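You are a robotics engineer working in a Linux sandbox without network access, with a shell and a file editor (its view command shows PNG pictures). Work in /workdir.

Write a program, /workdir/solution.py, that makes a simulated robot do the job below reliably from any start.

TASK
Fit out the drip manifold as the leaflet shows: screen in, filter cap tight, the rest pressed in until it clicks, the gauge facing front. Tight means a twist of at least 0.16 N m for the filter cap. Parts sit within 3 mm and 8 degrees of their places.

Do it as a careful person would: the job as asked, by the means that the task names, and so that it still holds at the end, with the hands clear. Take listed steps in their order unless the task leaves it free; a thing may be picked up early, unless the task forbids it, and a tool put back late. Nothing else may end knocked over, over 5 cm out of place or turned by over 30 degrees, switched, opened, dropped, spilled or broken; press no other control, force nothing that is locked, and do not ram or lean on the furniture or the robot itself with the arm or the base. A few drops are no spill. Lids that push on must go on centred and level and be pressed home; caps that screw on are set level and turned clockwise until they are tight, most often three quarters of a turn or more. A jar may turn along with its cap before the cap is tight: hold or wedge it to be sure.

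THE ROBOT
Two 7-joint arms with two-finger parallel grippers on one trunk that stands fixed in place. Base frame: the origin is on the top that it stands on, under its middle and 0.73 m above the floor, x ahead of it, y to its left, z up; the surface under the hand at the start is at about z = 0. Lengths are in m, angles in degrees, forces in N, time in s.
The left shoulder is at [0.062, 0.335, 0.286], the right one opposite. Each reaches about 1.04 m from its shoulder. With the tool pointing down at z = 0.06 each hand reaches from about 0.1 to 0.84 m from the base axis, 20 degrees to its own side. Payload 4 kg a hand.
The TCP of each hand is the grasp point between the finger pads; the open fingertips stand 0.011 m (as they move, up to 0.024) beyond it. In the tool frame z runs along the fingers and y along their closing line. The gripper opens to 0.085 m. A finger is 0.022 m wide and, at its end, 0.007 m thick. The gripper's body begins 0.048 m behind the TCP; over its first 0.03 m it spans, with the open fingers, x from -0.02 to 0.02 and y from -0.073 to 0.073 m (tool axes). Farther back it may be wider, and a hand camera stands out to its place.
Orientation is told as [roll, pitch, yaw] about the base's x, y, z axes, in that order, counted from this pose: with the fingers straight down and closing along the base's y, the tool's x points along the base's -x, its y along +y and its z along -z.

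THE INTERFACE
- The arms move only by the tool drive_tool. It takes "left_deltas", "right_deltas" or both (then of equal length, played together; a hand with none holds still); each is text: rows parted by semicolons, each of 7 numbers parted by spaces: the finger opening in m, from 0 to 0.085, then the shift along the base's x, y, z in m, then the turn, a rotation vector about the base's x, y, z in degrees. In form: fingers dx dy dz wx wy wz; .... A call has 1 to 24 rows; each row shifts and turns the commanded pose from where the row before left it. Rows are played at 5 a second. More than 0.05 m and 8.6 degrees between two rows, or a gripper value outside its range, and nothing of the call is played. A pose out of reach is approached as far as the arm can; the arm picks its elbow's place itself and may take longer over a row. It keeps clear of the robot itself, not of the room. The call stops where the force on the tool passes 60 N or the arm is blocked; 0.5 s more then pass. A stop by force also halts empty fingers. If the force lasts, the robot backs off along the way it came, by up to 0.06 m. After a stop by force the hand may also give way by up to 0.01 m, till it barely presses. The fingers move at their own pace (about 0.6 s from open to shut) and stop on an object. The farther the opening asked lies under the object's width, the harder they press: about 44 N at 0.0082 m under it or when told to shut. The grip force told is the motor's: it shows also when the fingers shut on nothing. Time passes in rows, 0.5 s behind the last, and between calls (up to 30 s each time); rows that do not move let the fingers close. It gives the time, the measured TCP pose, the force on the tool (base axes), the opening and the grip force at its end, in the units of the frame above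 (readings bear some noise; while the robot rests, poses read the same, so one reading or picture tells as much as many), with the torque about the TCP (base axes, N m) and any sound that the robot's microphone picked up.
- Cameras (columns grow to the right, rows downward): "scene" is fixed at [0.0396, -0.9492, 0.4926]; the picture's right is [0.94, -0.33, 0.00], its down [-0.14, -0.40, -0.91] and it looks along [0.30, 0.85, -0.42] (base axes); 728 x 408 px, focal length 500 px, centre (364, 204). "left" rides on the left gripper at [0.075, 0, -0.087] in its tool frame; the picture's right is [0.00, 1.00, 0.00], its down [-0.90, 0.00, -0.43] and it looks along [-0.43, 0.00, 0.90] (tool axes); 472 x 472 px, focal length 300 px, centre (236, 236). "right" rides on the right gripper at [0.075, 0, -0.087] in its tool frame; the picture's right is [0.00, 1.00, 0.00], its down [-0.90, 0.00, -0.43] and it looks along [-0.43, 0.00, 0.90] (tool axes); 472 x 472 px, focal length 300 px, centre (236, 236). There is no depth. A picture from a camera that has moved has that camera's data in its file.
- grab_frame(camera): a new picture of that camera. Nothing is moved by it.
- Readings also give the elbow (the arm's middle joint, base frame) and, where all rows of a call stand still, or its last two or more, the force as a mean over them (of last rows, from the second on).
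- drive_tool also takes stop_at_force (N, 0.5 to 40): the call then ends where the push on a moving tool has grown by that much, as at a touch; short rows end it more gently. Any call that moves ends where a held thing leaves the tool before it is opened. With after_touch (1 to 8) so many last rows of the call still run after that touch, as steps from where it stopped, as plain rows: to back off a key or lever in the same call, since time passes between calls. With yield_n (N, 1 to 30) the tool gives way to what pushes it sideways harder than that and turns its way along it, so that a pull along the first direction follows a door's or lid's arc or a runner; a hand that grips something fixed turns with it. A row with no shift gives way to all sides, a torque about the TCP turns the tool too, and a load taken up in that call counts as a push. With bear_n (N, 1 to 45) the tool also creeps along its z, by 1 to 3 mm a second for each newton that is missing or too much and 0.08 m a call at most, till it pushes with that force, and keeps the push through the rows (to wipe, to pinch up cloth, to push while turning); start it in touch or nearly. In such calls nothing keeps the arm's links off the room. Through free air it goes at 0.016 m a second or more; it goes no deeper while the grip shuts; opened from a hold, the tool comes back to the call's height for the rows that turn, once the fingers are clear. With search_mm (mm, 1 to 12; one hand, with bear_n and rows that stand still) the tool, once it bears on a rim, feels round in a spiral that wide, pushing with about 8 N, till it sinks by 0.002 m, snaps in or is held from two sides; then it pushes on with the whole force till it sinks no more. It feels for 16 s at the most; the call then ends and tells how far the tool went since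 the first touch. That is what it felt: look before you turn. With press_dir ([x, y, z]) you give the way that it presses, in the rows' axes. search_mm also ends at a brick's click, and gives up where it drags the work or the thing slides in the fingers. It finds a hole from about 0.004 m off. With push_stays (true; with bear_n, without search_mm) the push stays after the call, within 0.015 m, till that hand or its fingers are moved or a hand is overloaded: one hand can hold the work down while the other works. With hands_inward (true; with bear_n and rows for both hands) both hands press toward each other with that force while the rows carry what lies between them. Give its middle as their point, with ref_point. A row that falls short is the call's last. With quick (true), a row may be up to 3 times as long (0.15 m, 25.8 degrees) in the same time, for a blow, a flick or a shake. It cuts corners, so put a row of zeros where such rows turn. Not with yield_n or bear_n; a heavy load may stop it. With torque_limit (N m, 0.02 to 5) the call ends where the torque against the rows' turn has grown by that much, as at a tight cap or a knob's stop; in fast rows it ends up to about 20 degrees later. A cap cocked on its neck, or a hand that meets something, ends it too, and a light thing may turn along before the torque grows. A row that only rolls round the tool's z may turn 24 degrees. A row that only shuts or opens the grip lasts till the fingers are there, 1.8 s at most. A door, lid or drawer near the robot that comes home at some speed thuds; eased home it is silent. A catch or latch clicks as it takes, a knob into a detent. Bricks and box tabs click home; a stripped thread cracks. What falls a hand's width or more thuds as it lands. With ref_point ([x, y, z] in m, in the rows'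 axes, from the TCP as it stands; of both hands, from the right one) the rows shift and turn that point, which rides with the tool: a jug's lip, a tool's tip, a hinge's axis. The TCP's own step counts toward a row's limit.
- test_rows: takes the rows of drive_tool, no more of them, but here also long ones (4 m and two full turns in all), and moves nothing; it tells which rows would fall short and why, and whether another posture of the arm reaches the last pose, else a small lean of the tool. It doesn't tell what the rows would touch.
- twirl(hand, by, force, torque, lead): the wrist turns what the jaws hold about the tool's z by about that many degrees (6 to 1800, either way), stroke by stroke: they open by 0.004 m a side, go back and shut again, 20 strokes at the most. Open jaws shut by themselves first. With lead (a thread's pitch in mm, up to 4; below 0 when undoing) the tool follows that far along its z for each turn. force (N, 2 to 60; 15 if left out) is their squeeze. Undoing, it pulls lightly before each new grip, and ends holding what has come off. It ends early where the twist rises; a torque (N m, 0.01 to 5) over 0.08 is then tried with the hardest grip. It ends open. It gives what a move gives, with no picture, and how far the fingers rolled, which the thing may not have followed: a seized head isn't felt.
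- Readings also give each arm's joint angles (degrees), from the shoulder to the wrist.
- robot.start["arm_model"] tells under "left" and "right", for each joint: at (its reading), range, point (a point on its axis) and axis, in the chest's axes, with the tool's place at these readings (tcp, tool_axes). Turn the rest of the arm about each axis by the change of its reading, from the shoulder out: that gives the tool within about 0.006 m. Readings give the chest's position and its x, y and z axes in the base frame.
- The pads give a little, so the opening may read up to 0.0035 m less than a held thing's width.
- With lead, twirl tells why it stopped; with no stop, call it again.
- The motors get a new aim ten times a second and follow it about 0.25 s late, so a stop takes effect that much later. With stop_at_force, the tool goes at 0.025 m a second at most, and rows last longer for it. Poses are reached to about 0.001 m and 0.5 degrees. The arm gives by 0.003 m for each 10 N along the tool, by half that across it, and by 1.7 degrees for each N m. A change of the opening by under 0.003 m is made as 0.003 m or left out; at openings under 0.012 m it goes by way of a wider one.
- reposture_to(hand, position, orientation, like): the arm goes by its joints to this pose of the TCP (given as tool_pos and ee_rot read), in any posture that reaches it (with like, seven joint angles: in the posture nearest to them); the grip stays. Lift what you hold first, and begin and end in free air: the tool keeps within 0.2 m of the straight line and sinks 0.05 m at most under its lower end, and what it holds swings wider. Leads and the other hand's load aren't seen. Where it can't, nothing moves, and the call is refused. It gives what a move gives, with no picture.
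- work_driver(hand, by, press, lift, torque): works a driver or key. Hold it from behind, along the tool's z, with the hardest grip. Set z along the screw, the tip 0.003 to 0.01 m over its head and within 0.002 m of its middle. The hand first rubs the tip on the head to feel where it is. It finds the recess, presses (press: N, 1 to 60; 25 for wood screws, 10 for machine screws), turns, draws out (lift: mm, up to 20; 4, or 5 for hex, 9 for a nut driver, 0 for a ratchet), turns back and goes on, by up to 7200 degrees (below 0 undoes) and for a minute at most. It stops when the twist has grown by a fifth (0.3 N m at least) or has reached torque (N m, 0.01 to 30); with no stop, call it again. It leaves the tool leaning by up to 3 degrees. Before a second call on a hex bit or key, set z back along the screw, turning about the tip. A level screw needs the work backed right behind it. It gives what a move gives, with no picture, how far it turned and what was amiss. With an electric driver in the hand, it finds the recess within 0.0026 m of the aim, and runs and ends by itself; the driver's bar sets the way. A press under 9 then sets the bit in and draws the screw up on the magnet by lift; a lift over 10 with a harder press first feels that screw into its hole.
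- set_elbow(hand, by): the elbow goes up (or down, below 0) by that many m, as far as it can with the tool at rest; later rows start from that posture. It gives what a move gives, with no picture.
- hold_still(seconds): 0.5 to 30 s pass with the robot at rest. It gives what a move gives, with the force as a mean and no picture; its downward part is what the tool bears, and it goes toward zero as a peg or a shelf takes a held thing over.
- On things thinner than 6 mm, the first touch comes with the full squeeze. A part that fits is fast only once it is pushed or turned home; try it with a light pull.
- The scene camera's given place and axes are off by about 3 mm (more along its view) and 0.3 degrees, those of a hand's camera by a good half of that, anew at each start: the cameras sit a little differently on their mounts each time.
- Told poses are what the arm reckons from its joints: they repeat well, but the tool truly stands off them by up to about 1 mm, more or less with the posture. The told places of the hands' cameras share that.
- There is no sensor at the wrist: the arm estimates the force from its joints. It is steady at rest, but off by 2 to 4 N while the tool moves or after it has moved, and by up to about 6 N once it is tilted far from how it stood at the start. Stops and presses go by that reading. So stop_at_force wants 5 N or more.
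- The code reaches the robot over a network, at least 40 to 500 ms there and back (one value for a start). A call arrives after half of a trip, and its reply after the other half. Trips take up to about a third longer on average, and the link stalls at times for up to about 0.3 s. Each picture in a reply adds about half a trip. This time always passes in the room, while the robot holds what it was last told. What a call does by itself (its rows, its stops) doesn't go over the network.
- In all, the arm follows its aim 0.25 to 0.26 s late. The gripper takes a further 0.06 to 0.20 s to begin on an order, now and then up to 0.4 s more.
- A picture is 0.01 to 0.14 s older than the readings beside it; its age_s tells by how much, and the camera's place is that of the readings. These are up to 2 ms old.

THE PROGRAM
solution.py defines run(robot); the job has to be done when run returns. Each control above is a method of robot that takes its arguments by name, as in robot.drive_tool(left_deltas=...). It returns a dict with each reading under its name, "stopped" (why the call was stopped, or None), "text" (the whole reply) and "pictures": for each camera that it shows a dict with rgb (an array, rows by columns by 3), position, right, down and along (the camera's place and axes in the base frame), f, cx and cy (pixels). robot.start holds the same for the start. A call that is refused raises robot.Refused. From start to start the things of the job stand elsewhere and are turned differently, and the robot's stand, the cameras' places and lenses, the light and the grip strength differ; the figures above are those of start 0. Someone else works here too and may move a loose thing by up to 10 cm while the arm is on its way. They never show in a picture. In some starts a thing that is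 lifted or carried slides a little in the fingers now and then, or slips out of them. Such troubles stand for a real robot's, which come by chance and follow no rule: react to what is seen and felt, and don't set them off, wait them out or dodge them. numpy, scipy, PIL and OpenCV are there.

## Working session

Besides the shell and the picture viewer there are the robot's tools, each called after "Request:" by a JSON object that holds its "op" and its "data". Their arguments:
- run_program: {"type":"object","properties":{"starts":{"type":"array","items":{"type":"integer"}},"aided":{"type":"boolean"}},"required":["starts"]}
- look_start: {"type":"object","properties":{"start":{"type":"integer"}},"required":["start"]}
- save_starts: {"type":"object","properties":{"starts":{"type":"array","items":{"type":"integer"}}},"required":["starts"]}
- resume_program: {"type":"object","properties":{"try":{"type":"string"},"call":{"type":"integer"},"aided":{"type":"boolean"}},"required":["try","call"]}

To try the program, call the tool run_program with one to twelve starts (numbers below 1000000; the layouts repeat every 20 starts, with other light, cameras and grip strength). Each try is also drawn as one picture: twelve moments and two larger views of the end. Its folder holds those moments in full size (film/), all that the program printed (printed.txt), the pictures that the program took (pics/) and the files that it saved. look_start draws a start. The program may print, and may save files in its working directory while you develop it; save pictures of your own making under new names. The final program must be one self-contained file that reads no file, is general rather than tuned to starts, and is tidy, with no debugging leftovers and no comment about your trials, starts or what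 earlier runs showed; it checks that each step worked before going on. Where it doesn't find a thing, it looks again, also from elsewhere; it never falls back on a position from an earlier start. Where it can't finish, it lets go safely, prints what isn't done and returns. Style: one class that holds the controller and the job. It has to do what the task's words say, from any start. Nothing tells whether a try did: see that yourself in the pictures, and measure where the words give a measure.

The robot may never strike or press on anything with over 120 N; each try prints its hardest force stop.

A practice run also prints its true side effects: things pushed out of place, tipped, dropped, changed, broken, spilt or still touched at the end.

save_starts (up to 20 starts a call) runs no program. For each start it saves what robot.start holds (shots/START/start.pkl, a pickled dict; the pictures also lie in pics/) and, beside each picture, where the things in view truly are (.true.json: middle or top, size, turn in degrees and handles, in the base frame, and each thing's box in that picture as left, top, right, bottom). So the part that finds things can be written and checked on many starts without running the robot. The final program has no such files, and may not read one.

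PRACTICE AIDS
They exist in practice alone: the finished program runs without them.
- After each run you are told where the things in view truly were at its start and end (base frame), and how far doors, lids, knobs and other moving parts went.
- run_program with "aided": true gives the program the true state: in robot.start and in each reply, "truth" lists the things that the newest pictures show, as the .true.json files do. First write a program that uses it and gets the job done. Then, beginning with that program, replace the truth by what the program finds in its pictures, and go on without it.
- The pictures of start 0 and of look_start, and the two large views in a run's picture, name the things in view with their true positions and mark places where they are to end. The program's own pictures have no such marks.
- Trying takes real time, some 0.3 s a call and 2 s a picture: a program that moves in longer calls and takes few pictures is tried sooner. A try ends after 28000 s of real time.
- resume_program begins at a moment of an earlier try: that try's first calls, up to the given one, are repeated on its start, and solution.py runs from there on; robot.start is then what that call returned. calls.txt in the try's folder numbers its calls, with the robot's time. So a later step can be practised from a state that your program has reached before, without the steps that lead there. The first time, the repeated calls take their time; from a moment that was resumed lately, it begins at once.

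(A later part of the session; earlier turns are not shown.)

```bash
cd /workdir; cat dev/src/a_geometry.py dev/src/b_models.py dev/src/c_arm.py
```

```text
"""Fits out the drip manifold as its leaflet shows.

Lengths are in mm and angles in degrees; metres appear only in the calls to the robot.
Things are found by fitting models made of convex solids to the hand cameras' pictures.
"""
from functools import lru_cache
from itertools import product
from types import SimpleNamespace as Bag

import cv2
import numpy as np
from scipy.spatial import ConvexHull
from scipy.spatial.transform import Rotation

X, Y, UP = np.eye(3)
DOWN = np.diag([-1., 1., -1.])


# ---------------------------------------------------------------- geometry

def unit(vector):
    return vector / np.linalg.norm(vector, axis=-1, keepdims=True)


def turn(vector):
    return Rotation.from_rotvec(vector, degrees=True).as_matrix()


def about(axis, angle):
    return turn(np.multiply.outer(angle, axis))


def turn_vector(matrix):
    return Rotation.from_matrix(matrix).as_rotvec(degrees=True)


def frame(rotation=np.eye(3), position=(0, 0, 0)):
    """One or many 4 x 4 poses."""
    pose = np.zeros(np.broadcast_shapes(np.shape(rotation)[:-2], np.shape(position)[:-1]) + (4, 4))
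    pose[..., :3, :3], pose[..., :3, 3], pose[..., 3, 3] = rotation, position, 1
    return pose


def shifted(pose, shift):
    return frame(pose[..., :3, :3], pose[..., :3, 3] + shift)


def carry(pose, points):
    return points @ np.swapaxes(pose[..., :3, :3], -1, -2) + pose[..., None, :3, 3]


def gap(a, b):
    """Distance and angle between two poses."""
    return np.linalg.norm(a[:3, 3] - b[:3, 3]), np.linalg.norm(turn_vector(a[:3, :3] @ b[:3, :3].T))


def close(a, b, distance, angle):
    return np.less(gap(a, b), (distance, angle)).all()


def solid(tone, points):
    points = np.array(points, float)
    return Bag(tone=tone, points=points, planes=np.unique(ConvexHull(points).equations.round(6), axis=0))


def block(tone, x, y, z):
    return solid(tone, list(product(x, y, z)))


def rounded(tone, x, y, z, radius):
    """A block with rounded edges."""
    corners, signs = np.array(list(product(*(np.array([x, y, z]) + (radius, -radius))))), np.array(list(product((-1, 1), repeat=3)))
    return solid(tone, np.vstack([corners + radius * signs * way for way in unit(np.vstack([np.eye(3), 1 - np.eye(3)]))]))


def turned(tone, profile, at=(0, 0), axis='z', sides=24):
    """A solid of revolution from (height, radius) pairs."""
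    ring = np.arange(sides) * 2 * np.pi / sides
    points = np.array([(at[0] + r * np.cos(a), at[1] + r * np.sin(a), h) for h, r in profile for a in ring])
    return solid(tone, points[:, {'x': [2, 0, 1], 'y': [0, 2, 1], 'z': [0, 1, 2]}[axis]])


def rod(tone, span, radius, at=(0, 0), axis='z', sides=24):
    return turned(tone, [(h, radius) for h in span], at, axis, sides)


def bore(top, radius, at):
    return rod('hole', (top, top + .1), radius, at, sides=16)


def placed(solids, pose):
    inverse = np.linalg.inv(pose)
    clouds = [carry(pose, s.points) for s in solids]
    return [Bag(tone=s.tone, points=c, planes=s.planes @ inverse, top=round(c[:, 2].max())) for s, c in zip(solids, clouds)]


def skin(solids, step):
    """Points on the solids' faces, about a step apart."""
    points = []
    for s in solids:
        for a, b, c in s.points[ConvexHull(s.points).simplices]:
            n = int(max(np.linalg.norm([a - b, b - c, c - a], axis=1)) / step * 2) + 1
            points += [a + (b - a) * i / n + (c - a) * j / n for i in range(n + 1) for j in range(n + 1 - i)]
    points = np.vstack([s.points for s in solids] + [points])
    return points[np.unique((points / step).round(), axis=0, return_index=True)[1]]


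# ---------------------------------------------------------------- the things of the job

COLOURS = dict(black=(50, 48, 48), grey=(82, 82, 82), plate=(164, 164, 164), white=(205, 202, 195),
               orange=(205, 110, 60), red=(200, 50, 42), blue=(60, 100, 190), green=(45, 140, 60),
               yellow=(205, 155, 35), mesh=(140, 140, 140), wood=(165, 133, 95), hole=(25, 25, 25),
               mat=(126, 142, 141))

MAT_TOP, RACK_TOP, PORT_TOP = 9, 24, 67
RACK_HOLES = list(product((-100, -20), (-255.5, -302.5, -349.5, -396.5)))
BOARD = ([block('mat', (-170, 170), (-430, 430), (0, MAT_TOP)), block('wood', (0, 40), (230, 290), (MAT_TOP, RACK_TOP))]
         + [block('wood', (x - 14, x + 14), (-411, -241), (MAT_TOP, RACK_TOP)) for x in (-100, -20)]
         + [bore(RACK_TOP, 3.5, at) for at in RACK_HOLES])

# The bench round the board, in the board's frame: wall, window, cloth, and the leaflet's slope in steps.
BENCH = ([block('', (370, 600), (-900, 900), (0, 900)), block('', (-700, 600), (590, 1000), (0, 900)),
          block('', (-190, 55), (-600, -445), (0, 22)), block('', (-170, 40), (-600, -470), (0, 60))]
         + [block('', (178 + z * .57, 370), (-290, 290), (0, z + 15)) for z in range(0, 280, 15)])
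TABLE = (-290, 175), (-590, 585)

# What the hands keep out of until the board has been seen, in the base frame.
UNEXPLORED = [block('', (100, 700), (-700, 700), (0, 110)), block('', (620, 900), (-900, 900), (0, 900)),
              block('', (-400, 900), (520, 1000), (0, 900))]

# The manifold's x runs from the inlet to the outlets, its y to its back; z counts from the table.
PORTS = list(product((35, -35), (62, 100, 138, 176)))
MANIFOLD = ([block('plate', (-199.6, 199.2), (-64.3, 64.3), (17.8, 18.3)),
             rod('orange', (-200, -178), 7.8, (0, 44), 'x', 16),
             rod('grey', (-178, 38), 11.35, (0, 44), 'x', 16),
             rod('grey', (-46, 46), 12.9, (30, 44), 'y', 16),
             rod('grey', (-156, -124), 14.3, (0, 44), 'x', 16),
             rod('grey', (50, 64), 9, (-140, 0), sides=16),
             block('yellow', (-144.5, -135.5), (-2.45, 2.45), (64, 74)),
             rod('grey', (18.5, 67.6), 23.8, (-78, 0)), rod('grey', (67.6, 76.3), 21.2, (-78, 0)), bore(76.3, 16.4, (-78, 0)),
             rod('yellow', (53, 68), 9, (-12, 0), sides=16), bore(68, 5.6, (-12, 0))]
            + [rod('grey', span, radius, (y, 44), 'x', 16)
               for y in (35, -35) for span, radius in (((38, 186), 11.35), ((186, 198), 13.4))]
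            + [rod('white', (54, PORT_TOP), 7.75, (x, y), sides=16) for y, x in PORTS]
            + [bore(PORT_TOP, 3.2, (x, y)) for y, x in PORTS])

UPRIGHT, LYING, LYING_OVER, INVERTED = about(X, [0., 90., -90., 180.])


def part(solids, key, rests, spins, holds, seat, racked=None):
    """A kind of part, with its z pointing up when it is fitted.

    key: the solid by whose colour it is spotted; rests: (turn, height of the middle) as it may stand or lie;
    spins: how many turns about z leave it alike; holds: (closing axis, z of the grip point, how far the fingertips
    reach past it, use); seat: the height of its middle when fitted, and where it first meets the manifold;
    racked: the height of its middle where it may stand in a hole of the board.
    """
    return Bag(solids=solids, key=solids[key], rests=rests, spins=frame(about(UP, np.arange(spins) * 360. / spins)),
               round=spins > 2, barbed=spins > 2 and racked is not None, holds=holds, seat=seat[0], entry=seat[1], racked=racked,
               points=np.vstack([s.points for s in solids]))


def skew_holds(z, depth):
    """Holds for getting a small lying part out of a tight spot."""
    return [(about(X, angle) @ Y, z, depth, 'shift' if angle == 90 else 'free') for angle in range(-75, 91, 15) if angle]


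def dripper(colour):
    return part([turned('black', [(-17, 1.8), (-15, 2.8), (-7, 2.8)], sides=12), rod('black', (-7, -2), 9.4),
                 turned(colour, [(-2, 9.5), (7.3, 9.5), (9.3, 7.5)]), turned(colour, [(9.3, 3), (14, 3), (17, 1.9)], sides=12)],
                2, [(LYING, 9.5)], 24, [(Y, 3, 7.5, 'fit')] + skew_holds(0, 6.5), (74, 84), 30)


KINDS = {
    'screen': part([rod('red', (-31, -23), 15), rod('mesh', (-23, 23), 14.5),
                    turned('red', [(23, 15.1), (29.5, 15.1), (31, 13.6)])],
                   2, [(UPRIGHT, 31), (LYING, 15)], 24, [(Y, 26, 7, 'fit'), (Y, 10, 11, 'shift')], (60, 107.3)),
    'cap': part([turned('black', [(-16, 26.1), (11.7, 26.2), (14, 24.5), (16, 15)])],
                0, [(UPRIGHT, 16), (LYING, 26)], 24, [(Y, 2, 7, 'screw'), (Y, 0, 11, 'shift')], (83, 91)),
    'handle': part([block('red', (-8.5, 8.5), (-7.4, 7.4), (-10, 2.5)), rounded('red', (-8.6, 8.6), (-7.4, 7.4), (2, 8.6), 1.8),
                    rounded('red', (-26, 26), (-3, 3), (-6.8, 10), 2.1)],
                   0, [(UPRIGHT, 10), (LYING, 7.5)], 2,
                   [(Y, -1, 6, 'fit'), (X, 6, 6, 'shift'), (UP, 0, 6.2, 'shift')]
                   + [(about(Y, angle) @ UP, 0, 6.2, 'free') for angle in (-30, -15, 15, 30)], (74, 84)),
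    'gauge': part([turned('black', [(-8.9, 20.9), (6.5, 20.9), (8.9, 19.2)], (0, 10.9), 'y'), rod('white', (-9, -8.9), 18.7, (0, 10.9), 'y'),
                   rod('yellow', (-15, -9), 4.3, sides=12), rod('yellow', (-21, -15), 6.8, sides=12),
                   turned('yellow', [(-32, 2.7), (-30, 3.6), (-21, 3.6)], sides=12)],
                  0, [(LYING, 9), (LYING_OVER, 9)], 1,
                  [(Y, 14, 10, 'fit'), (X, 11, 7.3, 'fit'), (UP, 0, 6, 'shift')]
                  + [(about(Y, angle) @ X, 11, 7, 'free') for angle in (-50, -25, 25, 50)], (88, 100), 45),
    'blue': dripper('blue'), 'green': dripper('green'), 'yellow': dripper('yellow'),
    'stopper': part([turned('black', [(-12.5, 1.8), (-10.5, 2.8), (-2.3, 2.8)], sides=12),
                     turned('black', [(-2.3, 8.15), (9.3, 8.15), (12.5, 6.3)])],
                    1, [(LYING, 8), (INVERTED, 12.5)], 24,
                    [(Y, 7.5, 6.3, 'fit'), (Y, 4, 6.3, 'shift')] + skew_holds(3, 5.8), (69.5, 79.5), 26),
}

# The leaflet's steps: each part and its place on the manifold. The gauge's dial looks along its -y, to the front.
STEPS = ([('screen', (-78, 0)), ('cap', (-78, 0)), ('handle', (-140, 0)), ('gauge', (-12, 0))]
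         + [(name, (x, y)) for name, (y, x) in zip(('yellow', 'blue', 'green', 'stopper', 'blue', 'green', 'stopper', 'yellow'), PORTS)])

# ---------------------------------------------------------------- the robot

UPPER_ARM, FOREARM, HAND = 420.9, 314.3, 309.5
SHOULDER = {'left': np.array([60, 330, 285.8]), 'right': np.array([60, -330, 285.8])}
SIDE = {'left': 1, 'right': -1}
OPEN = 85
LENS, GAZE = np.array([75, 0, -87]), np.array([-.431, 0, .902])
TRUNK = [block('', (-100, 90), (-60, 60), (0, 900))] + [rod('', (0, 900), 50, at[:2]) for at in SHOULDER.values()]

# Azimuth toward the arm's own side, shoulder, elbow and the wrist's three joints: limits, and the easy range.
LIMITS = np.array([[-110, 8, 25, -135, -110, -152], [125, 100, 141, 135, 110, 152]])
EASY = np.array([[-80, 14, 50, -90, 12, -125], [100, 85, 130, 90, 98, 125]])


def postures(hand, poses):
    """The joint angles for tool poses with the elbow up, for both ways that the wrist may bend."""
    wrist = poses[..., :3, 3] - HAND * poses[..., :3, 2] - SHOULDER[hand]
    reach = np.linalg.norm(wrist, axis=-1)
    elbow = np.arccos(np.clip((reach ** 2 - UPPER_ARM ** 2 - FOREARM ** 2) / (2 * UPPER_ARM * FOREARM), -1, 1))
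    shoulder = np.arccos(wrist[..., 2] / reach) - np.arctan2(FOREARM * np.sin(elbow), UPPER_ARM + FOREARM * np.cos(elbow))
    azimuth = np.arctan2(wrist[..., 1], wrist[..., 0])
    m = about(Y, -np.degrees(shoulder + elbow)) @ about(UP, -np.degrees(azimuth)) @ poses[..., :3, :3] @ about(UP, 180)
    return np.degrees([np.stack([azimuth * SIDE[hand], shoulder, elbow, np.arctan2(way * m[..., 1, 2], way * m[..., 0, 2]),
                                 way * np.arccos(np.clip(m[..., 2, 2], -1, 1)),
                                 np.arctan2(way * m[..., 2, 1], -way * m[..., 2, 0])], -1) for way in (1, -1)])


def arm_at(hand, joints):
    """The elbow's place and the tool's pose for joint angles."""
    azimuth, shoulder, elbow, roll, bend, spin = joints.T
    upper = about(UP, azimuth * SIDE[hand]) @ about(Y, shoulder)
    fore = upper @ about(Y, elbow)
    tool = fore @ about(UP, roll) @ about(Y, bend) @ about(UP, spin + 180)
    joint = SHOULDER[hand] + UPPER_ARM * upper[..., 2]
    return joint, frame(tool, joint + FOREARM * fore[..., 2] + HAND * tool[..., 2])


def strain(joints):
    """0 for an easy posture, about 1 more for each joint at its limit, infinite beyond."""
    excess = np.maximum(((joints[..., None, :] - EASY) / (LIMITS - EASY)).max(-2), 0)
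    singular = (abs(joints[..., 4]) < 12) & (abs(joints[..., 3]) > 25)
    return np.where((excess.max(-1) > 1) | singular, np.inf, excess.sum(-1) + .3 * (joints[..., 4] < 0))


def fingertip(opening):
    """How far the fingertips stand beyond the TCP."""
    return 24.3 - 57.15 + np.sqrt(57.15 ** 2 - (opening / 2 - 5.6) ** 2)


def gripper(opening):
    """The gripper's solids in the tool frame: fingers, their links, and the body with the camera."""
    tip, inner = fingertip(opening), opening / 2

    def pair(half, outline):
        return [solid('black', [(x, side * y, z) for x in (-half, half) for y, z in outline]) for side in (-1, 1)]

    fingers = (pair(11, list(product((inner, inner + 7), (tip - 38, tip))))
               + pair(7, [(inner + 7, tip - 5), (inner + 13, tip - 8), (inner + 15, tip - 38), (inner + 7, tip - 38)]))
    links = (pair(13.5, [(inner + 4, tip - 34), (inner + 16, tip - 32), (inner + 33, tip - 42), (63 + opening / 7, -75), (38, -95)])
             + pair(19.5, [(inner + 2, tip - 44), (inner + 19, tip - 44), (24, -70), (6, -60)]))
    body = [block('black', (-20, 20), (-40, 40), (-98, -52)), rod('', (-230, -92), 38, sides=12),
            block('', (-56, -30), (-20, 20), (-120, -82)), block('', (62, 100), (-22, 22), (-116, -82)),
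            block('', (36, 88), (-45, 45), (-165, -142)), rod('', (-360, -230), 50, sides=12)]
    return fingers, links, body
```

```bash
cd /workdir; cat dev/src/d_vision.py dev/src/e_plan.py
```

```text
# ---------------------------------------------------------------- seeing

def tints(image):
    """Redness and blueness against green, whatever the brightness."""
    logs = np.log(image + 12.)
    return logs[..., 0] - logs[..., 1], logs[..., 2] - logs[..., 1]


def white_balance(rgb):
    """The gains that give the mat, the largest teal thing in view, its standard colour."""
    pixels = rgb.reshape(-1, 3).astype('f4')
    r, b = tints(pixels)
    mat = (r < -.03) & (abs(b) < .13) & (pixels[:, 1] > 70)
    if mat.mean() < .1:
        return None
    for _ in range(3):
        mat = (np.hypot(r - np.median(r[mat]), b - np.median(b[mat])) < .04) & (pixels[:, 1] > 70)
    return (COLOURS['mat'] / np.median(pixels[mat], axis=0)).astype('f4')


def tone_maps(image):
    """For each tone, how much each pixel looks like it, from -1 to 1."""
    soft = cv2.GaussianBlur(image, (0, 0), .7)
    (r, b), bright = tints(soft), soft.mean(2)
    chroma, gloom = np.hypot(r, b), np.maximum(50 - bright, 0) * .006
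    tests = dict(red=[(r + b / 2 - .5) / .12], blue=[(b - .35) / .07], green=[(-r - b - .7) / .25],
                 yellow=[(-b - .68) / .15, (.3 - abs(r - .25)) / .1],
                 black=[(r + b + .035 + gloom) / .02, (.1 + gloom - chroma) / .03, (100 - bright) / 12],
                 white=[(bright - 105) / 20, (.16 - chroma) / .03, (r + .03) / .02],
                 mat=[(-r - .06) / .03, (.1 - abs(b)) / .03], metal=[(.055 - chroma) / .02])
    return {tone: np.clip(np.min(test, axis=0), -1, 1).astype('f4') for tone, test in tests.items()}


def project(view, points):
    local = (points - view.eye) @ view.axes.T
    return local[..., :2] / np.maximum(local[..., 2:], 1) * view.focal + view.centre


def rays(view, pixels):
    return np.c_[(pixels - view.centre) / view.focal, np.ones(len(pixels))] @ view.axes


def sample(image, pixels):
    pixels = pixels.astype('f4')
    return cv2.remap(image, pixels[..., 0], pixels[..., 1], cv2.INTER_LINEAR)


def in_sight(view, pixels):
    column, row = np.clip(pixels.round(), 0, np.subtract(view.free.shape[::-1], 1)).astype(int).T
    return view.free[row, column] > .5


def paint(solids, pose, view, corner=(0, 0), shape=None):
    """A picture of the solids' numbers, counted from 1."""
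    canvas = np.zeros(shape or view.image.shape[:2], np.uint8)
    clouds = [carry(pose, s.points) for s in solids]
    for i in np.argsort([-np.linalg.norm(c.mean(0) - view.eye) for c in clouds]):
        if ((clouds[i] - view.eye) @ view.axes[2]).max() > 10:
            hull = cv2.convexHull(((project(view, clouds[i]) - corner) * 8).round().astype('i4'))
            cv2.fillConvexPoly(canvas, hull, int(i) + 1, shift=3)
    return canvas


def grown(mask, pixels):
    return cv2.dilate(mask.astype('u1'), np.ones((2 * pixels + 1,) * 2, 'u1')) > 0


def nearest_solid(solids, eye, directions):
    """Which solid each ray meets first; len(solids) for none."""
    depth = np.full((len(solids) + 1, len(directions)), np.inf)
    depth[-1] = 1e6
    directions = unit(directions)
    for i, s in enumerate(solids):
        middle = s.points.mean(0) - eye
        radius = np.linalg.norm(s.points - eye - middle, axis=1).max()
        near = np.flatnonzero(middle @ middle - (directions @ middle) ** 2 < radius ** 2)
        slope = directions[near] @ s.planes[:, :3].T + 1e-12
        t = -(s.planes[:, :3] @ eye + s.planes[:, 3]) / slope
        entry, leave = np.where(slope < 0, t, -np.inf).max(1), np.where(slope > 0, t, np.inf).min(1)
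        depth[i, near] = np.where((entry < leave) & (entry > 0), entry, np.inf)
    return depth.argmin(0)


def outline(solids, view, step, hidden_by=()):
    """Visible points where a solid's silhouette borders on another tone: points, picture normals, tones."""
    found = [np.zeros((0, 6))]
    for i, s in enumerate(solids):
        if ((s.points - view.eye) @ view.axes[2]).min() > 15:
            pixels = project(view, s.points)
            a = cv2.convexHull(pixels.astype('f4'), returnPoints=False)[:, 0]
            b = np.roll(a, -1)
            side = pixels[b] - pixels[a]
            length = np.linalg.norm(side, axis=1) + 1e-9
            ends = np.r_[0, np.cumsum(length)]
            along = np.arange(step / 2, ends[-1], step)
            j = np.searchsorted(ends, along) - 1
            share = ((along - ends[j]) / length[j])[:, None]
            found.append(np.c_[s.points[a[j]] * (1 - share) + s.points[b[j]] * share,
                               side[j, 1] / length[j], -side[j, 0] / length[j], np.full(len(j), i)])
    found = np.vstack(found)
    found = found[in_sight(view, project(view, found[:, :3]))]
    points, normals, own = found[:, :3], found[:, 3:5], found[:, 5].astype(int)
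    pixels = project(view, points)
    inside = nearest_solid([*solids, *hidden_by], view.eye, rays(view, pixels - .1 * normals)).clip(0, len(solids))
    outside = nearest_solid(solids, view.eye, rays(view, pixels + normals))
    tones = np.array([s.tone for s in solids] + [''])
    keep = (inside == own) & (tones[inside] != tones[outside])
    return points[keep], normals[keep], tones[inside[keep]], tones[outside[keep]]


def find_edges(view, pixels, normals, inside, outside, reach):
    """The offset along each normal to the edge between the two tones, and how clear that edge is."""
    offsets = np.arange(-reach - 1.5, reach + 1.6, .5)
    spots = (pixels[:, None] + offsets[:, None] * normals[:, None]).astype('f4')
    profile = cv2.remap(view.image, spots[..., 0], spots[..., 1], cv2.INTER_CUBIC, borderMode=cv2.BORDER_REPLICATE)
    beyond = np.array([COLOURS.get(tone, seen) for tone, seen in zip(outside, profile[:, -3:].mean(1))])
    level = (profile * unit(np.array([COLOURS[tone] for tone in inside]) - beyond + 1e-6)[:, None]).sum(2)
    drop = level[:, :-2] - level[:, 2:]
    j = drop[:, 1:-1].argmax(1) + 1
    before, peak, after = (drop[np.arange(len(j)), j + k] for k in (-1, 0, 1))
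    weight = np.where((peak >= before) & (peak >= after) & (peak > 5), np.minimum(peak / 25, 1), 0)
    return offsets[j + 1] + .25 * np.clip((before - after) / np.minimum(before - 2 * peak + after, -1e-6), -1, 1), weight


def adjusted(view, lens):
    """The view with its camera shifted and turned in the camera's own axes."""
    return Bag(**{**vars(view), 'eye': view.eye + lens[:3] @ view.axes, 'axes': turn(lens[3:]).T @ view.axes})


def fit(solids, pose, views, spread, reaches, axes=np.eye(3), wobble=.4, lens_spread=1e-3, step=2., hidden_by=()):
    """Fits a thing's outline to the edges in some views.

    spread tells how far the pose may be off (three shifts and three turns, in the given axes), wobble how far each
    view's place, and lens_spread each hand's camera. Gives the pose, the share of each view's outline that lies on
    an edge, and each hand's camera correction.
    """
    hands = list(SIDE)
    sigma = np.r_[spread, np.tile(lens_spread * np.array([1.5, 1.5, 1.5, .2, .2, .2]), 2), np.full(3 * len(views), wobble + 1e-3)]
    state, start = np.zeros(len(sigma)), pose
    for reach in reaches:
        model, rows, errors, weights, support = placed(solids, pose), [np.zeros((0, len(sigma)))], [], [], []
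        for i, view in enumerate(views):
            lens, own = 6 + 6 * hands.index(view.hand), 18 + 3 * i
            view = adjusted(view, state[lens:lens + 6])
            view.eye = view.eye + state[own:own + 3]
            points, normals, inside, outside = outline(model, view, step, hidden_by)
            if len(points) < 8:
                support.append(np.nan)
                continue
            error, weight = find_edges(view, project(view, points), normals, inside, outside, reach)
            local = (points - view.eye) @ view.axes.T
            slope = np.c_[normals, -(normals * local[:, :2]).sum(1) / local[:, 2]] * view.focal / local[:, 2:]
            world = slope @ view.axes
            row = np.zeros((len(points), len(sigma)))
            row[:, :6] = np.c_[world @ axes, np.radians(np.cross(points - pose[:3, 3], world)) @ axes]
            row[:, lens:lens + 6] = -np.c_[slope, np.radians(np.cross(local, slope))]
            row[:, own:own + 3] = -world
            rows.append(row), errors.extend(error), weights.extend(weight)
            support.append(np.mean((weight > 0) & (abs(error) < 1)))
        rows, errors, change = np.vstack(rows), np.array(errors), np.zeros(len(sigma))
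        for _ in range(4):
            weight = np.square(weights) / (1 + ((errors - rows @ change) / (reach / 3)) ** 2)
            change = np.linalg.solve(rows.T @ (rows * weight[:, None]) + np.diag(sigma ** -2.),
                                     rows.T @ (errors * weight) - state / sigma ** 2)
        state += change
        pose = frame(turn(axes @ state[3:6]) @ start[:3, :3], start[:3, 3] + axes @ state[:3])
    return pose, np.array(support), dict(zip(hands, state[6:18].reshape(2, 6)))


def top_view(views, tone, height, cell=4):
    """A tone as seen from above at some height, each spot taken from the view that looks down on it most steeply."""
    x, y = np.meshgrid(np.arange(-100, 800, cell), np.arange(-800, 800, cell))
    spots = np.stack([x, y, np.full(x.shape, height)], -1)
    merged, best = np.zeros(x.shape, 'f4'), np.zeros(x.shape)
    for view in views:
        pixels = project(view, spots)
        steep = unit(view.eye - spots)[..., 2] * (sample(view.free, pixels) > .5)
        merged, best = np.where(steep > best, sample(view.tones[tone], pixels), merged), np.maximum(steep, best)
    return merged, spots


def find_plate(views, tone, half, height, yaws, farthest=np.inf, cell=4):
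    """How well a rectangle of some tone matches, and where; what lies beyond the farthest x doesn't count."""
    merged, spots = top_view(views, tone, height, cell)
    merged[spots[..., 0] > farthest] = 0
    size = [max(abs(about(UP, yaws)[:, k, :2]) @ half) // cell + 6 for k in (0, 1)]
    grid = np.stack(np.meshgrid(*(np.arange(-n, n + 1) * cell for n in size)), -1)
    best = (-np.inf, None)
    for yaw in yaws:
        outside = (abs(grid @ about(UP, yaw)[:2, :2]) - half).max(-1)
        pattern = ((outside < 0) * 1. - ((outside > 4) & (outside < 20))).astype('f4')
        score = cv2.filter2D(merged, -1, pattern, borderType=cv2.BORDER_CONSTANT) / abs(pattern).sum()
        if score.max() > best[0]:
            best = score.max(), frame(about(UP, yaw), spots.reshape(-1, 3)[score.argmax()] * (1, 1, 0))
    return best


def on_level(view, pixel, height):
    ray = rays(view, np.reshape(pixel, (1, 2)))[0]
    return view.eye + ray * (height - view.eye[2]) / min(ray[2], -.05)


def grounds(supports, point, slack=5):
    """The heights of the flat things that may be under a point."""
    beyond = {s.top: np.inf for s in supports}
    for s in supports:
        beyond[s.top] = min(beyond[s.top], (s.planes[abs(s.planes[:, 2]) < .5] @ np.r_[point, 1]).max())
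    lowest = max([top for top in beyond if beyond[top] < -slack], default=0)
    return [lowest] + [top for top in beyond if top > lowest and beyond[top] < slack]


def likeness(solids, pose, view):
    """How well the pixels well inside a thing show its tones, from -1 to 1, and the pixels that it covers."""
    canvas, votes = paint(solids, pose, view) * (view.free > 0), []
    for tone in {s.tone for s in solids} & set(view.tones):
        mine = np.array([0] + [s.tone == tone for s in solids], 'u1')[canvas]
        votes.extend(view.tones[tone][cv2.erode(mine, np.ones((3, 3), 'u1')) > 0])
    return (np.mean(votes) if len(votes) > 25 else np.nan), canvas > 0


def blobs(view, kind, taken):
    """Middles of the patches that have the colour and about the size of the kind's key solid."""
    patch = (cv2.GaussianBlur(view.tones[kind.key.tone], (0, 0), 1) > 0) & (view.free > 0) & ~taken
    depth = cv2.distanceTransform(patch.astype('u1'), cv2.DIST_L2, 5)
    half = np.ptp(kind.key.points, axis=0) / 2
    rows, columns = np.nonzero((depth >= cv2.dilate(depth, np.ones((5, 5), 'u1'))) & (depth > 2))
    found = []
    for i in np.argsort(-depth[rows, columns]):
        pixel = np.array([columns[i], rows[i]], float)
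        scale = view.focal / ((on_level(view, pixel, 20) - view.eye) @ view.axes[2])
        if all(np.linalg.norm(pixel - other) > 1.2 * half.max() * scale for other in found):
            if .55 * half.min() < depth[rows[i], columns[i]] / scale < 1.6 * half.max():
                found.append(pixel)
    return found


def ways_to_rest(kind, place, supports):
    """The (turn, height of the middle) with which a part may rest; place gives its spot for a turn and a height."""
    if kind.racked and grounds(supports, place(UPRIGHT, kind.racked)) == [RACK_TOP]:
        ways = [(UPRIGHT, kind.racked)]
    else:
        ways = []
    return ways + [(rest, z + height) for rest, height in kind.rests for z in {0} | {s.top for s in supports}
                   if z in grounds(supports, place(rest, z + height)) and not (ways and rest[2, 2] < -.9)]


def guesses(view, kind, pixel, supports):
    """The poses in which a resting part would best cover the patch at a pixel."""
    key, found = kind.key.points.mean(0), []
    for rest, height in ways_to_rest(kind, lambda rest, z: on_level(view, pixel, z + (rest @ key)[2]), supports):
        middle = on_level(view, pixel, height + (rest @ key)[2])
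        scale = view.focal / ((middle - view.eye) @ view.axes[2])
        half, play = int(np.linalg.norm(kind.points - key, axis=1).max() * scale * 1.15) + 2, int(8 * scale)
        side = 2 * (half + play) + 1
        crops = {s.tone: cv2.getRectSubPix(view.tones[s.tone], (side, side), tuple(pixel))
                 for s in kind.solids if s.tone in view.tones}
        ring = []
        for yaw in [0.] if kind.round and abs(rest[2, 2]) > .9 else np.arange(0, 360, 15.):
            rotation = about(UP, yaw) @ rest
            canvas = paint(kind.solids, frame(rotation, middle - rotation @ key), view, pixel - half, (2 * half + 1,) * 2)
            score = sum(cv2.matchTemplate(crop, np.array([0] + [s.tone == tone for s in kind.solids], 'f4')[canvas], cv2.TM_CCORR)
                        for tone, crop in crops.items())
            _, top, _, at = cv2.minMaxLoc(score)
            ring.append((top * (top > .15 * np.count_nonzero(canvas)),
                         frame(rotation, on_level(view, pixel + at - play, middle[2]) - rotation @ key)))
        found += [ring[i] for i in range(len(ring)) if ring[i][0] >= max(1, ring[i - 1][0], ring[(i + 1) % len(ring)][0])]
    found.sort(key=lambda guess: -guess[0])
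    return [pose for score, pose in found[:5] if score > .7 * found[0][0]]


def levelled(kind, pose):
    """The same pose of a round part, spun so that its y axis is level."""
    axis = pose[:3, 2]
    if not kind.round or abs(axis[2]) > .999:
        return pose
    side = unit(np.cross(UP, axis))
    return frame(np.c_[np.cross(side, axis), side, axis], pose[:3, 3])


def settle(kind, pose, views, supports):
    """Fits a loose part as resting flat on its support, unless it is seen to lean."""
    pose, support, _ = fit(kind.solids, pose, views, (4, 4, 1.5, 10, 10, 12), (5, 3, 2, 2), step=1.5, hidden_by=supports)
    for rest, height in ways_to_rest(kind, lambda rest, z: pose[:3, 3], supports):
        up = pose[:3, :3] @ rest[2]
        if kind.round and abs(rest[2, 2]) < .1:
            up = unit(UP - pose[:3, 2] * pose[2, 2] + 1e-9)
        if up[2] > np.cos(np.radians(13)) and abs(pose[2, 3] - height) < 3:
            flat = frame(turn(np.degrees(np.cross(up, UP))) @ pose[:3, :3], np.r_[pose[:2, 3], height])
            flat, firm, _ = fit(kind.solids, flat, views, (3, 3, .2, .3, .3, 8), (3, 2), step=1.5, hidden_by=supports)
            if up[2] > np.cos(np.radians(5)) or np.nansum(firm - support) > -.06 * len(views):
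                return levelled(kind, flat), firm
    return levelled(kind, pose), support


def fit_held(kind, expected, closing, view):
    """The pose of a part that may have slid and tipped between the pads, and the share of its outline that fits.

    Its distance from the camera can't be told as well as it is known, so it is left as expected.
    """
    sight = unit(expected[:3, 3] - view.eye)
    axes, tries = np.c_[np.cross(closing, sight), closing, sight], []
    for slide, tip in product((0, -2.5, 2.5, -5, 5, -8, 8, -11, 11), (0., -12., 12.)):
        start = frame(about(closing, tip) @ expected[:3, :3], expected[:3, 3] + slide * axes[:, 0])
        pose, support, _ = fit(kind.solids, start, [view], (1.2, .5, .1, .5, 3, .5), (4, 2, 2), axes, wobble=0, step=1.5)
        tries.append((np.nan_to_num(support[0]) - np.dot((.015, .008), gap(pose, expected)), pose, support[0]))
    return max(tries, key=lambda one: one[0])[1:]


def find_parts(views, names, known, supports, within):
    """The loose parts in some views. known: solids that are none; within: tells whether a place counts."""
    taken = [grown(paint(known, frame(), view), 2) for view in views]
    found = []
    for name in names:
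        kind, tried = KINDS[name], []
        for view, mask in zip(views, taken):
            spots = [pixel for pixel in blobs(view, kind, mask) if within(on_level(view, pixel, 20))]
            for guess in [guess for pixel in spots for guess in guesses(view, kind, pixel, supports)]:
                if any(close(guess, other, 3, 10) for other in tried):
                    continue
                tried.append(guess)
                pose, edges = settle(kind, guess, views, supports)
                tones, covers = zip(*(likeness(kind.solids, pose, other) for other in views))
                areas = np.array([cover.sum() for cover in covers]) * np.isfinite(tones) * np.isfinite(edges)
                if areas.any():
                    tone, edge = (np.nansum(areas * np.array(x)) / areas.sum() for x in (tones, edges))
                    if tone > .2 and edge > .5 and tone + edge > 1.1:
                        found.append(Bag(name=name, pose=pose, tone=tone, edge=edge, covers=covers,
                                         weight=(1 + tone) * edge * np.sqrt(areas.sum()), seen=np.count_nonzero(areas)))
    parts = []
    for thing in sorted(found, key=lambda thing: -thing.weight):
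        shared = sum((cover & mask).sum() for cover, mask in zip(thing.covers, taken))
        if shared < .5 * sum(cover.sum() for cover in thing.covers):
            taken = [mask | cover for cover, mask in zip(thing.covers, taken)]
            parts.append(thing)
    return parts


# ---------------------------------------------------------------- planning

MAP_CORNER, MAP_SIZE = np.array([-400, -1000]), (1300, 2000)

# For fingers, links and body: the least gap sideways, an ample one, and the least gap below.
GAPS = (1, 5, .8), (4, 10, 3), (7, 22, 5)
PLAY = 5


def relief(solids):
    """Maps of the heights above which each portion of the gripper is clear of some solids, just and amply."""
    heights = np.zeros(MAP_SIZE, 'f4')
    for s in sorted(solids, key=lambda s: s.points[:, 2].max()):
        hull = cv2.convexHull(((s.points[:, :2] - MAP_CORNER)[:, ::-1] * 8).round().astype('i4'))
        cv2.fillConvexPoly(heights, hull, float(s.points[:, 2].max()), shift=3)

    def widened(by):
        return cv2.dilate(heights, cv2.getStructuringElement(cv2.MORPH_ELLIPSE if by < 8 else cv2.MORPH_RECT, (2 * by + 1,) * 2))

    return [(widened(least) + below, widened(ample) + below) for least, ample, below in GAPS]


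def headroom(heights, points, poses):
    """How far some points that ride with each pose stay above a height map."""
    spots = carry(poses.astype('f4'), points.astype('f4'))
    cells = np.clip((spots[..., :2] - MAP_CORNER + .5).astype('i4'), 0, np.subtract(MAP_SIZE, 1))
    return (spots[..., 2] - heights[cells[..., 0], cells[..., 1]]).min(-1)


@lru_cache(maxsize=None)
def gripper_skin(width, play=0):
    """Points on the fingers, links and body of a gripper that shuts to a width from some more."""
    (pads, _, _), (fingers, links, body) = gripper(width), gripper(min(width + play, OPEN))
    return skin(pads[:2] + fingers, 3), skin(links, 7), skin(body, 15)


def crowding(maps, clouds, poses):
    """0 for tool poses that are amply clear, more for tight ones, infinite for those that touch."""
    cost = np.zeros(len(poses))
    for (least, ample), cloud in zip(maps, clouds):
        for chunk in np.array_split(np.flatnonzero(cost < np.inf), len(poses) // 300 + 1):
            cost[chunk] += np.where(headroom(least, cloud, poses[chunk]) < 0, np.inf, .8 * (headroom(ample, cloud, poses[chunk]) < 0))
    return cost


@lru_cache(maxsize=None)
def grasps(name):
    """The tool's poses in a part's frame by which it may be held, with their widths, uses and costs.

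    The hand leans so that a part picked up lying can be put down upright. The pads sit off centre where they lean,
    so that their lower corner stays above the ground.
    """
    kind, found = KINDS[name], []
    leans = [(angle, 5.5 * np.sin(np.radians(2 * angle))) for angle in (0, 15, 25, 32, 38, 45, 52)] + [(0, 6), (15, 6.5)]
    leans += [(-angle, -offset) for angle, offset in leans[1:]]
    for axis, z, reach, use in kind.holds:
        along = kind.points @ axis
        point = z * UP + axis * ((along.max() + along.min()) / 2 - z * axis[2])
        across = [way for way in np.vstack([np.eye(3), -np.eye(3)]) if abs(way @ axis) < .01 and (way[0] >= 0 or not kind.round)]
        for down, (angle, offset), side in product(across, leans, (1, -1)):
            forward, sine = about(axis, angle) @ down, np.sin(np.radians(angle))
            depth = (reach - 11 * abs(sine) + offset * sine) / (forward @ down)
            if depth > 2.9:
                tcp = point + offset * np.cross(axis, forward) + (depth - fingertip(np.ptp(along))) * forward
                pose = frame(np.c_[np.cross(side * axis, forward), side * axis, forward], tcp)
                fits = use == 'fit' or use == 'screw' and angle == offset == 0
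                skew = 1 + abs(axis[2] * np.hypot(*axis[:2])) * 4 if use == 'free' else 0
                found.append((pose, round(np.ptp(along)), fits, use == 'free', skew + abs(offset) / 20 + .3 * (use == 'shift')))
    return Bag(**dict(zip(('poses', 'widths', 'fits', 'skew', 'costs'), map(np.array, zip(*found)))))


def alike(kind, pose):
    """The poses that can't be told from this one and may serve for a grasp."""
    return pose[None] if kind.round and abs(pose[2, 2]) < .9 else pose @ kind.spins


def ways_to_put_down(kind):
    """The (turn, height of the middle) with which a part may be put down for a new grasp."""
    return [(levelled(kind, frame(about(UP, yaw) @ rest))[:3, :3], height) for rest, height in kind.rests if rest[2, 2] > -.9
            for yaw in ([0.] if kind.round and rest[2, 2] > .9 else np.arange(0, 360, 30.))]


def seat_pose(name, place):
    return frame(position=(*place, KINDS[name].seat))


def with_ends(path):
    """Raises a height profile so that it climbs once and comes down once."""
    path = cv2.dilate(path[None], np.ones((1, 9), 'u1'))[0]
    return np.minimum(np.maximum.accumulate(path), np.maximum.accumulate(path[::-1])[::-1])


def line(start, end, count=40):
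    share = np.linspace(0, 1, count)[:, None]
    return frame(turn(share * turn_vector(end[:3, :3] @ start[:3, :3].T)) @ start[:3, :3],
                 start[:3, 3] + share * (end[:3, 3] - start[:3, 3]))


def rows_along(path, step):
    """The shifts and turns that follow a path of poses in rows of at most a step's length."""
    def steps(poses):
        return np.diff(poses[:, :3, 3], axis=0), turn_vector(poses[1:, :3, :3] @ np.swapaxes(poses[:-1, :3, :3], 1, 2))

    shifts, turns = steps(path)
    progress = np.r_[0, np.cumsum(np.maximum(np.linalg.norm(shifts, axis=1) / step, np.linalg.norm(turns, axis=1) / 8) + 1e-9)]
    at = np.interp(np.linspace(0, progress[-1], int(progress[-1]) + 2), progress, np.arange(len(path)))
    index = at.astype(int).clip(0, len(path) - 2)
    share = (at - index)[:, None]
    shifts, turns = steps(frame(turn(turns[index] * share) @ path[index, :3, :3], path[index, :3, 3] + shifts[index] * share))
    return np.c_[shifts / 1000, turns]
```

```bash
cd /workdir; sed -n 1,300p dev/src/f_job.py
```

```text
# ---------------------------------------------------------------- the controller and the job

class ManifoldFitter:
    """A step that goes wrong raises RuntimeError; the hand then puts down what it holds and the step is tried anew."""

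    def __init__(self, robot):
        self.robot, self.state = robot, dict(robot.start)
        self.opening = {hand: min(self.width(hand), OPEN) for hand in SIDE}
        self.gains, self.lens = {}, {hand: np.zeros(6) for hand in SIDE}
        self.board = self.manifold = self.hand = self.held = None
        self.loose, self.fitted, self.failed, self.stiff = [], [], [], set()
        self.clicked = self.manifold_lost = False

    # ---- readings and plain moves

    def call(self, control, **arguments):
        reply = getattr(self.robot, control)(**arguments)
        self.state.update(reply)
        self.clicked |= 'heard: snap' in reply['text'] or 'heard: click' in reply['text']
        return reply

    def tool(self, hand=None):
        hand = hand or self.hand
        rotation = Rotation.from_euler('xyz', self.state[hand + '_ee_rot'], degrees=True).as_matrix() @ DOWN
        return frame(rotation, np.multiply(self.state[hand + '_tool_pos'], 1000))

    def width(self, hand=None):
        return self.state[(hand or self.hand) + '_width'] * 1000

    def grip(self):
        return self.state[self.hand + '_grip_force']

    def posture(self):
        """The joint angles that the present pose has with the elbow up."""
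        both = postures(self.hand, self.tool())
        wrist = np.multiply(self.state[self.hand + '_joint angles'][4:], (SIDE[self.hand], 1, SIDE[self.hand]))
        both[:, 3:] = wrist + (both[:, 3:] - wrist + 180) % 360 - 180
        return both[np.argmin(abs(both[:, 3:] - wrist) @ (1, 3, 1))]

    def play(self, rows, **options):
        """Plays rows of shifts and turns. Tells why the hand was stopped, if it was."""
        for first in range(0, len(rows), 24):
            deltas = '; '.join(' '.join(f'{x:.5f}' for x in (self.opening[self.hand] / 1000, *row)) for row in rows[first:first + 24])
            stopped = self.call('drive_tool', **{self.hand + '_deltas': deltas}, **options)['stopped']
            if stopped:
                break
        if self.held and self.grip() < 4:
            name, self.held = self.held.name, None
            raise RuntimeError(f'the {name} slipped out of the fingers')
        return stopped

    def move(self, target, step=30, **options):
        return self.play(rows_along(line(self.tool(), target), step), **options)

    def lift(self, height, step=30):
        self.move(shifted(self.tool(), height * UP), step)

    def lower(self, target, force=7):
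        """Moves gently to a pose, or as far as a touch."""
        return self.move(target, 2.5, stop_at_force=force)

    def fingers(self, opening):
        self.opening[self.hand] = float(np.clip(opening, 0, OPEN))
        self.play(np.zeros((1, 6)))

    # ---- the room, and ways through it

    def assembly(self):
        return MANIFOLD + [s for name, place in self.fitted for s in placed(KINDS[name].solids, seat_pose(name, place))]

    def fixtures(self):
        return placed(self.assembly(), self.manifold)

    def supports(self):
        return placed(BOARD[:4], self.board) + placed(MANIFOLD[:1], self.manifold)

    def obstacles(self, without=None):
        if self.manifold is None:
            return TRUNK + UNEXPLORED
        things = [s for thing in self.loose if thing is not without for s in placed(KINDS[thing.name].solids, thing.pose)]
        return TRUNK + placed(BOARD + BENCH, self.board) + self.fixtures() + things

    def parking(self, hand):
        """Where a hand waits while the other works."""
        if hand == 'right':
            return frame(about(UP, -80) @ DOWN, (140, -720, 220))
        return frame(DOWN, (420, 370 if self.board is None else self.board[1, 3] + 440, 250))

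    def effort(self, hand, poses):
        """How hard it is for a hand to reach some tool poses and keep off the other arm; more where it failed before."""
        other = next(name for name in SIDE if name != hand)
        parked = self.parking(other)
        elbow, wrist = arm_at(other, postures(other, parked)[0])[0], parked[:3, 3] - HAND * parked[:3, 2]
        theirs = np.vstack([np.linspace(a, b, 4) for a, b in ((elbow, SHOULDER[other]), (elbow, wrist), (wrist, parked[:3, 3]))])
        mine = carry(poses, np.outer((-100, -200, -HAND), UP))
        near = np.linalg.norm(mine[:, :, None] - theirs, axis=-1).min((1, 2)) < 200
        again = sum(np.linalg.norm((poses - failed)[:, :2] * (30, 30, 30, 1), axis=(1, 2)) < 10 for failed in self.failed)
        return np.where(near, np.inf, strain(postures(hand, poses)).min(0) + 3 * again)

    def route(self, knots, target, heights):
        """A path through some postures to a pose, raised clear of everything, or None."""
        joints = np.vstack([np.linspace(a, b, int(abs(b - a).max()) + 2) for a, b in zip(knots, knots[1:])])
        path = arm_at(self.hand, joints)[1]
        points = np.vstack([cloud[::4] for cloud in gripper_skin(5 * round(self.width() / 5))])
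        if self.held:
            points = np.vstack([points, carry(np.linalg.inv(self.held.grasp), KINDS[self.held.name].points)])
        rise = with_ends(path[:, 2, 3] + np.maximum(15 - headroom(heights, points, path), 0)) - path[:, 2, 3]
        path = shifted(path, np.outer(rise, UP))
        arm = postures(self.hand, path)[0]
        if rise.max() < 300 and arm[:, 1].min() > min(4, knots[0][1] - 1) and arm[:, 2].min() > 15:
            return np.vstack([line(self.tool(), path[0]), path, line(path[-1], target)])

    def travel(self, target):
        """Goes to a pose over whatever is in the way, and comes straight down to it."""
        (least, ample), here = relief(self.obstacles())[-1], self.posture()
        both = postures(self.hand, target)
        there = both[np.argmin(np.minimum(strain(both), 9) + abs(both - here).max(1) / 300)]
        azimuth, *_, spin = (here + there) / 2
        ways = [[here, there]] + [[here, np.r_[share * azimuth, 25, 115, 0, 40, spin], there] for share in (1, 0)]
        paths = (self.route(knots, target, heights) for heights in (ample, least) for knots in ways)
        path = next((path for path in paths if path is not None), None)
        trouble = 'there is no clear way' if path is None else self.play(rows_along(path, 45))
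        if not trouble and not close(self.tool(), target, 1.5, 1) and close(self.tool(), target, 25, 15):
            trouble = self.move(target)
        if trouble or not close(self.tool(), target, 3, 2):
            self.failed.append(target)
            raise RuntimeError(f'the {self.hand} hand did not arrive: {trouble or "it fell short"}')

    def straighten(self):
        """Brings the elbow back over the arm, where the planning expects it."""
        hand, joints = self.hand, self.posture()
        if self.state[hand + '_joint angles'][1] < 0:
            place = SHOULDER[hand] * (0, 1, 0) + (450, 0, 300)
            azimuth, shoulder, elbow, roll, bend, spin = postures(hand, frame(DOWN, place))[0].clip(-140, 140)
            try:
                self.call('reposture_to', hand=hand, position=list(place / 1000), orientation=[0, 0, 0],
                          like=[-azimuth, shoulder, 0, elbow, SIDE[hand] * roll, bend, SIDE[hand] * spin])
            except self.robot.Refused:
                self.call('set_elbow', hand=hand, by=.3)
        elif np.linalg.norm(arm_at(hand, joints)[0] - np.multiply(self.state[hand + '_elbow'], 1000)) > 60:
            self.call('set_elbow', hand=hand, by=.3)

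    def use(self, hand):
        """Makes a hand the working one, with the other out of its way."""
        if hand != self.hand:
            self.hand = next(name for name in SIDE if name != hand)
            self.straighten()
            parked = self.parking(self.hand)
            self.travel(self.easiest(frame(about(UP, np.arange(0, 360, 30.)) @ DOWN, parked[:3, 3])))
            self.hand = hand
        self.straighten()

    def easiest(self, poses, costs=0):
        """Of some tool poses, the one that is easy on the arm and quickly reached."""
        joints = postures(self.hand, poses)
        costs = costs + (strain(joints) + abs(joints - self.posture()).max(-1) / 120).min(0)
        if costs.min() == np.inf:
            raise RuntimeError('a place is out of reach')
        return poses[costs.argmin()]

    # ---- looking

    def picture(self):
        hand = self.hand
        shot = self.call('grab_frame', camera=hand)['pictures'][hand]
        if self.gains.get(hand) is None:
            self.gains[hand] = white_balance(shot['rgb'])
        image = shot['rgb'].astype('f4') * (1 if self.gains[hand] is None else self.gains[hand])
        view = adjusted(Bag(hand=hand, image=image, tones=tone_maps(image), eye=np.multiply(shot['position'], 1000),
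                            axes=Rotation.from_matrix([shot['right'], shot['down'], shot['along']]).as_matrix(),
                            focal=shot['f'], centre=np.array([shot['cx'], shot['cy']]) - .5), self.lens[hand])
        fingers, links, body = gripper(min(self.width(), OPEN))
        own = grown(paint(fingers + links + body[:1], self.tool(), view), 4 if self.held else 6)
        view.free = np.pad(~own[4:-4, 4:-4], 4).astype('f4')
        return view

    def look(self, point, distance, offsets=(0,), yaws=range(0, 360, 15)):
        """Pictures of a point from about a distance, with the camera shifted sideways by each offset."""
        yaw, lean, extra = np.array(list(product(yaws, (-30, -15, 0, 12, 25, 40), (0, 40, 90))), float).T
        rotations = about(UP, yaw) @ about(Y, lean) @ DOWN
        poses = frame(rotations, point - np.einsum('nij,nj->ni', rotations, LENS + np.outer(distance + extra, GAZE)))
        maps, costs = relief(self.obstacles()), abs(lean - 12) / 30 + extra / 50
        for offset in offsets:
            aside = poses @ frame(position=offset * Y)
            costs += self.effort(self.hand, aside) + 4 * crowding(maps, gripper_skin(OPEN), shifted(aside, -10 * UP))
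        pose, views = self.easiest(poses, costs), []
        self.opening[self.hand] = OPEN
        for spot in sorted((pose @ frame(position=offset * Y) for offset in offsets), key=lambda spot: gap(spot, self.tool())[0]):
            self.travel(spot)
            views.append(self.picture())
        return views

    def find_manifold(self, views):
        _, guess = find_plate(views, 'metal', (200, 65), 15, np.arange(-90, 90, 4.), self.board[0, 3] + 175)
        tries = [fit(self.assembly(), guess @ frame(about(UP, yaw)), views, (10, 10, 1, .5, 1, 4), (10, 7, 5, 3), lens_spread=1, step=4)
                 for yaw in (0, 180)]
        pose, support, _ = max(tries, key=lambda one: np.nansum(one[1]))
        if not (support > .55).any():
            raise RuntimeError('the manifold is not seen')
        self.manifold, self.manifold_lost = pose, False

    def calibrate(self, views):
        """Finds how the working hand's camera sits on its mount, from views of the manifold."""
        along = self.manifold[:3, 0]
        yaw = np.degrees(np.arctan2(along[1], along[0]))
        for x, yaws in ((100, (yaw + 90, yaw - 90)), (-70, (yaw, yaw + 180))):
            views = views + self.look(self.manifold[:3, 3] + x * along + 50 * UP, 240, yaws=np.add.outer(yaws, (-30, 0, 30)).ravel())
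        self.manifold, _, lens = fit(self.assembly(), self.manifold, views, (5, 5, 1, .3, 1, 2), (7, 5, 3, 2, 2),
                                     self.manifold[:3, :3], lens_spread=1, step=3)
        self.lens[self.hand] += lens[self.hand]
        return [adjusted(view, lens[self.hand]) for view in views]

    def explore(self):
        """Finds the board and the manifold, and the parts round them."""
        self.use('right')
        views = []
        for x, y in ((350, -400), (350, -170), (350, 50), (280, -280), (420, -60)):
            views += self.look(np.array([x, y, MAT_TOP]), 365, yaws=(90, -90))
            if len(views) < 3:
                continue
            _, guess = find_plate(views, 'mat', (170, 430), MAT_TOP, [0.])
            self.board, support, _ = fit(BOARD, guess, views, (8, 8, .1, .02, .02, 1), (8, 5, 3, 2), lens_spread=1, step=4)
            if np.nanmean(support) > .4:
                break
        else:
            raise RuntimeError('the board is not seen')
        self.find_manifold(views)
        self.note(self.calibrate(views)[:-2])
        self.use('left')
        views = [self.look(self.board[:3, 3] + (-30, y, MAT_TOP), 340, yaws=(90, -90))[0] for y in (350, 180)]
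        self.note(self.calibrate(views)[:-2])
        return True

    def note(self, views, middle=None):
        """Brings the list of loose parts up to date from some views: all over the table, or round a point."""
        def within(point):
            x, y = point[:2] - self.board[:2, 3]
            on_table = TABLE[0][0] < x < TABLE[0][1] and TABLE[1][0] < y < TABLE[1][1]
            return on_table and (middle is None or np.linalg.norm(point[:2] - middle[:2]) < 170)

        def gone(thing):
            kind = KINDS[thing.name]
            replaced = any(np.linalg.norm(thing.pose[:3, 3] - new.pose[:3, 3]) < 15 for new in found)
            tones = [likeness([kind.key], thing.pose, view)[0] for view in views]
            return replaced or np.isfinite(tones).any() and np.nanmax(tones) < 0

        wanted = [name for name in KINDS if [step[0] for step in STEPS].count(name) > [step[0] for step in self.fitted].count(name)]
        found = find_parts(views, wanted, self.fixtures()[1:], self.supports(), within)
        self.loose = [thing for thing in self.loose if not gone(thing)] + found
        return found

    def locate(self, name, place):
        """A loose part of a kind, just seen from close by, and the views of it."""
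        side = 1 if name in ('screen', 'cap', 'handle', 'gauge') else -1
        spots = [(-30, 330 * side), (-30, 130 * side), (-30, 0), (-150, 220 * side), (70, 420 * side), (-150, 450 * side),
                 (70, 200 * side), (-150, 0), (-30, -200 * side), (-30, -400 * side)]
        for _ in range(len(spots) + 4):
            things = [thing for thing in self.loose if thing.name == name]
            if things:
                thing, plan = min(((thing, self.plan(thing, place, quick=True)) for thing in things), key=lambda pair: pair[1].cost)
                self.use(plan.hand)
                views = self.look(thing.pose[:3, 3], 215, (-55, 55))
                self.loose = [other for other in self.loose if other is not thing]
                found = [new for new in self.note(views, thing.pose[:3, 3]) if new.name == name and gap(new.pose, thing.pose)[0] < 120]
                if found:
                    return min(found, key=lambda new: gap(new.pose, thing.pose)[0]), views
            elif spots:
                point = self.board[:3, 3] + (*spots.pop(0), MAT_TOP)
                self.use('left' if point[1] > self.board[1, 3] + 50 else 'right')
                self.note(self.look(point, 290))
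        raise RuntimeError(f'no loose {name} is seen')

    def sight_manifold(self, view):
        """The manifold's pose as it appears from where the hand is now."""
        pose, support, _ = fit(self.assembly(), self.manifold, [view], (3, 3, .4, .1, .1, .6), (9, 6, 3, 2, 2), wobble=0, step=3)
        if not support[0] > .36 or not close(pose, self.manifold, 7, 3):
            self.manifold_lost = True
            raise RuntimeError('the manifold is not where it was')
        return pose

    def find_manifold_again(self):
        self.use('right')
        views = [self.look(self.board[:3, 3] + (-40, y, MAT_TOP), 365, yaws=(90, -90))[0] for y in (-110, 90)]
        self.find_manifold(views)
        self.calibrate(views)

    # ---- choosing grasps

    def grasp_costs(self, name, placements, chosen, maps):
        """For each hand, placement and grasp: the cost of the best tool pose, and that pose."""
        kind, all_grasps = KINDS[name], grasps(name)
        variants = [alike(kind, placement) for placement in placements]
        owner = np.repeat(np.arange(len(placements)), [len(some) for some in variants])
        poses = np.vstack(variants)[:, None] @ all_grasps.poses
        variant, grasp = np.nonzero(chosen & (poses[..., 2, 2] < -.56) & (abs(poses[..., 2, 1]) < .38))
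        poses = poses[variant, grasp]
        costs, best = np.full((2, len(placements), len(chosen)), np.inf), np.zeros((2, len(placements), len(chosen), 4, 4))
        if len(poses):
```

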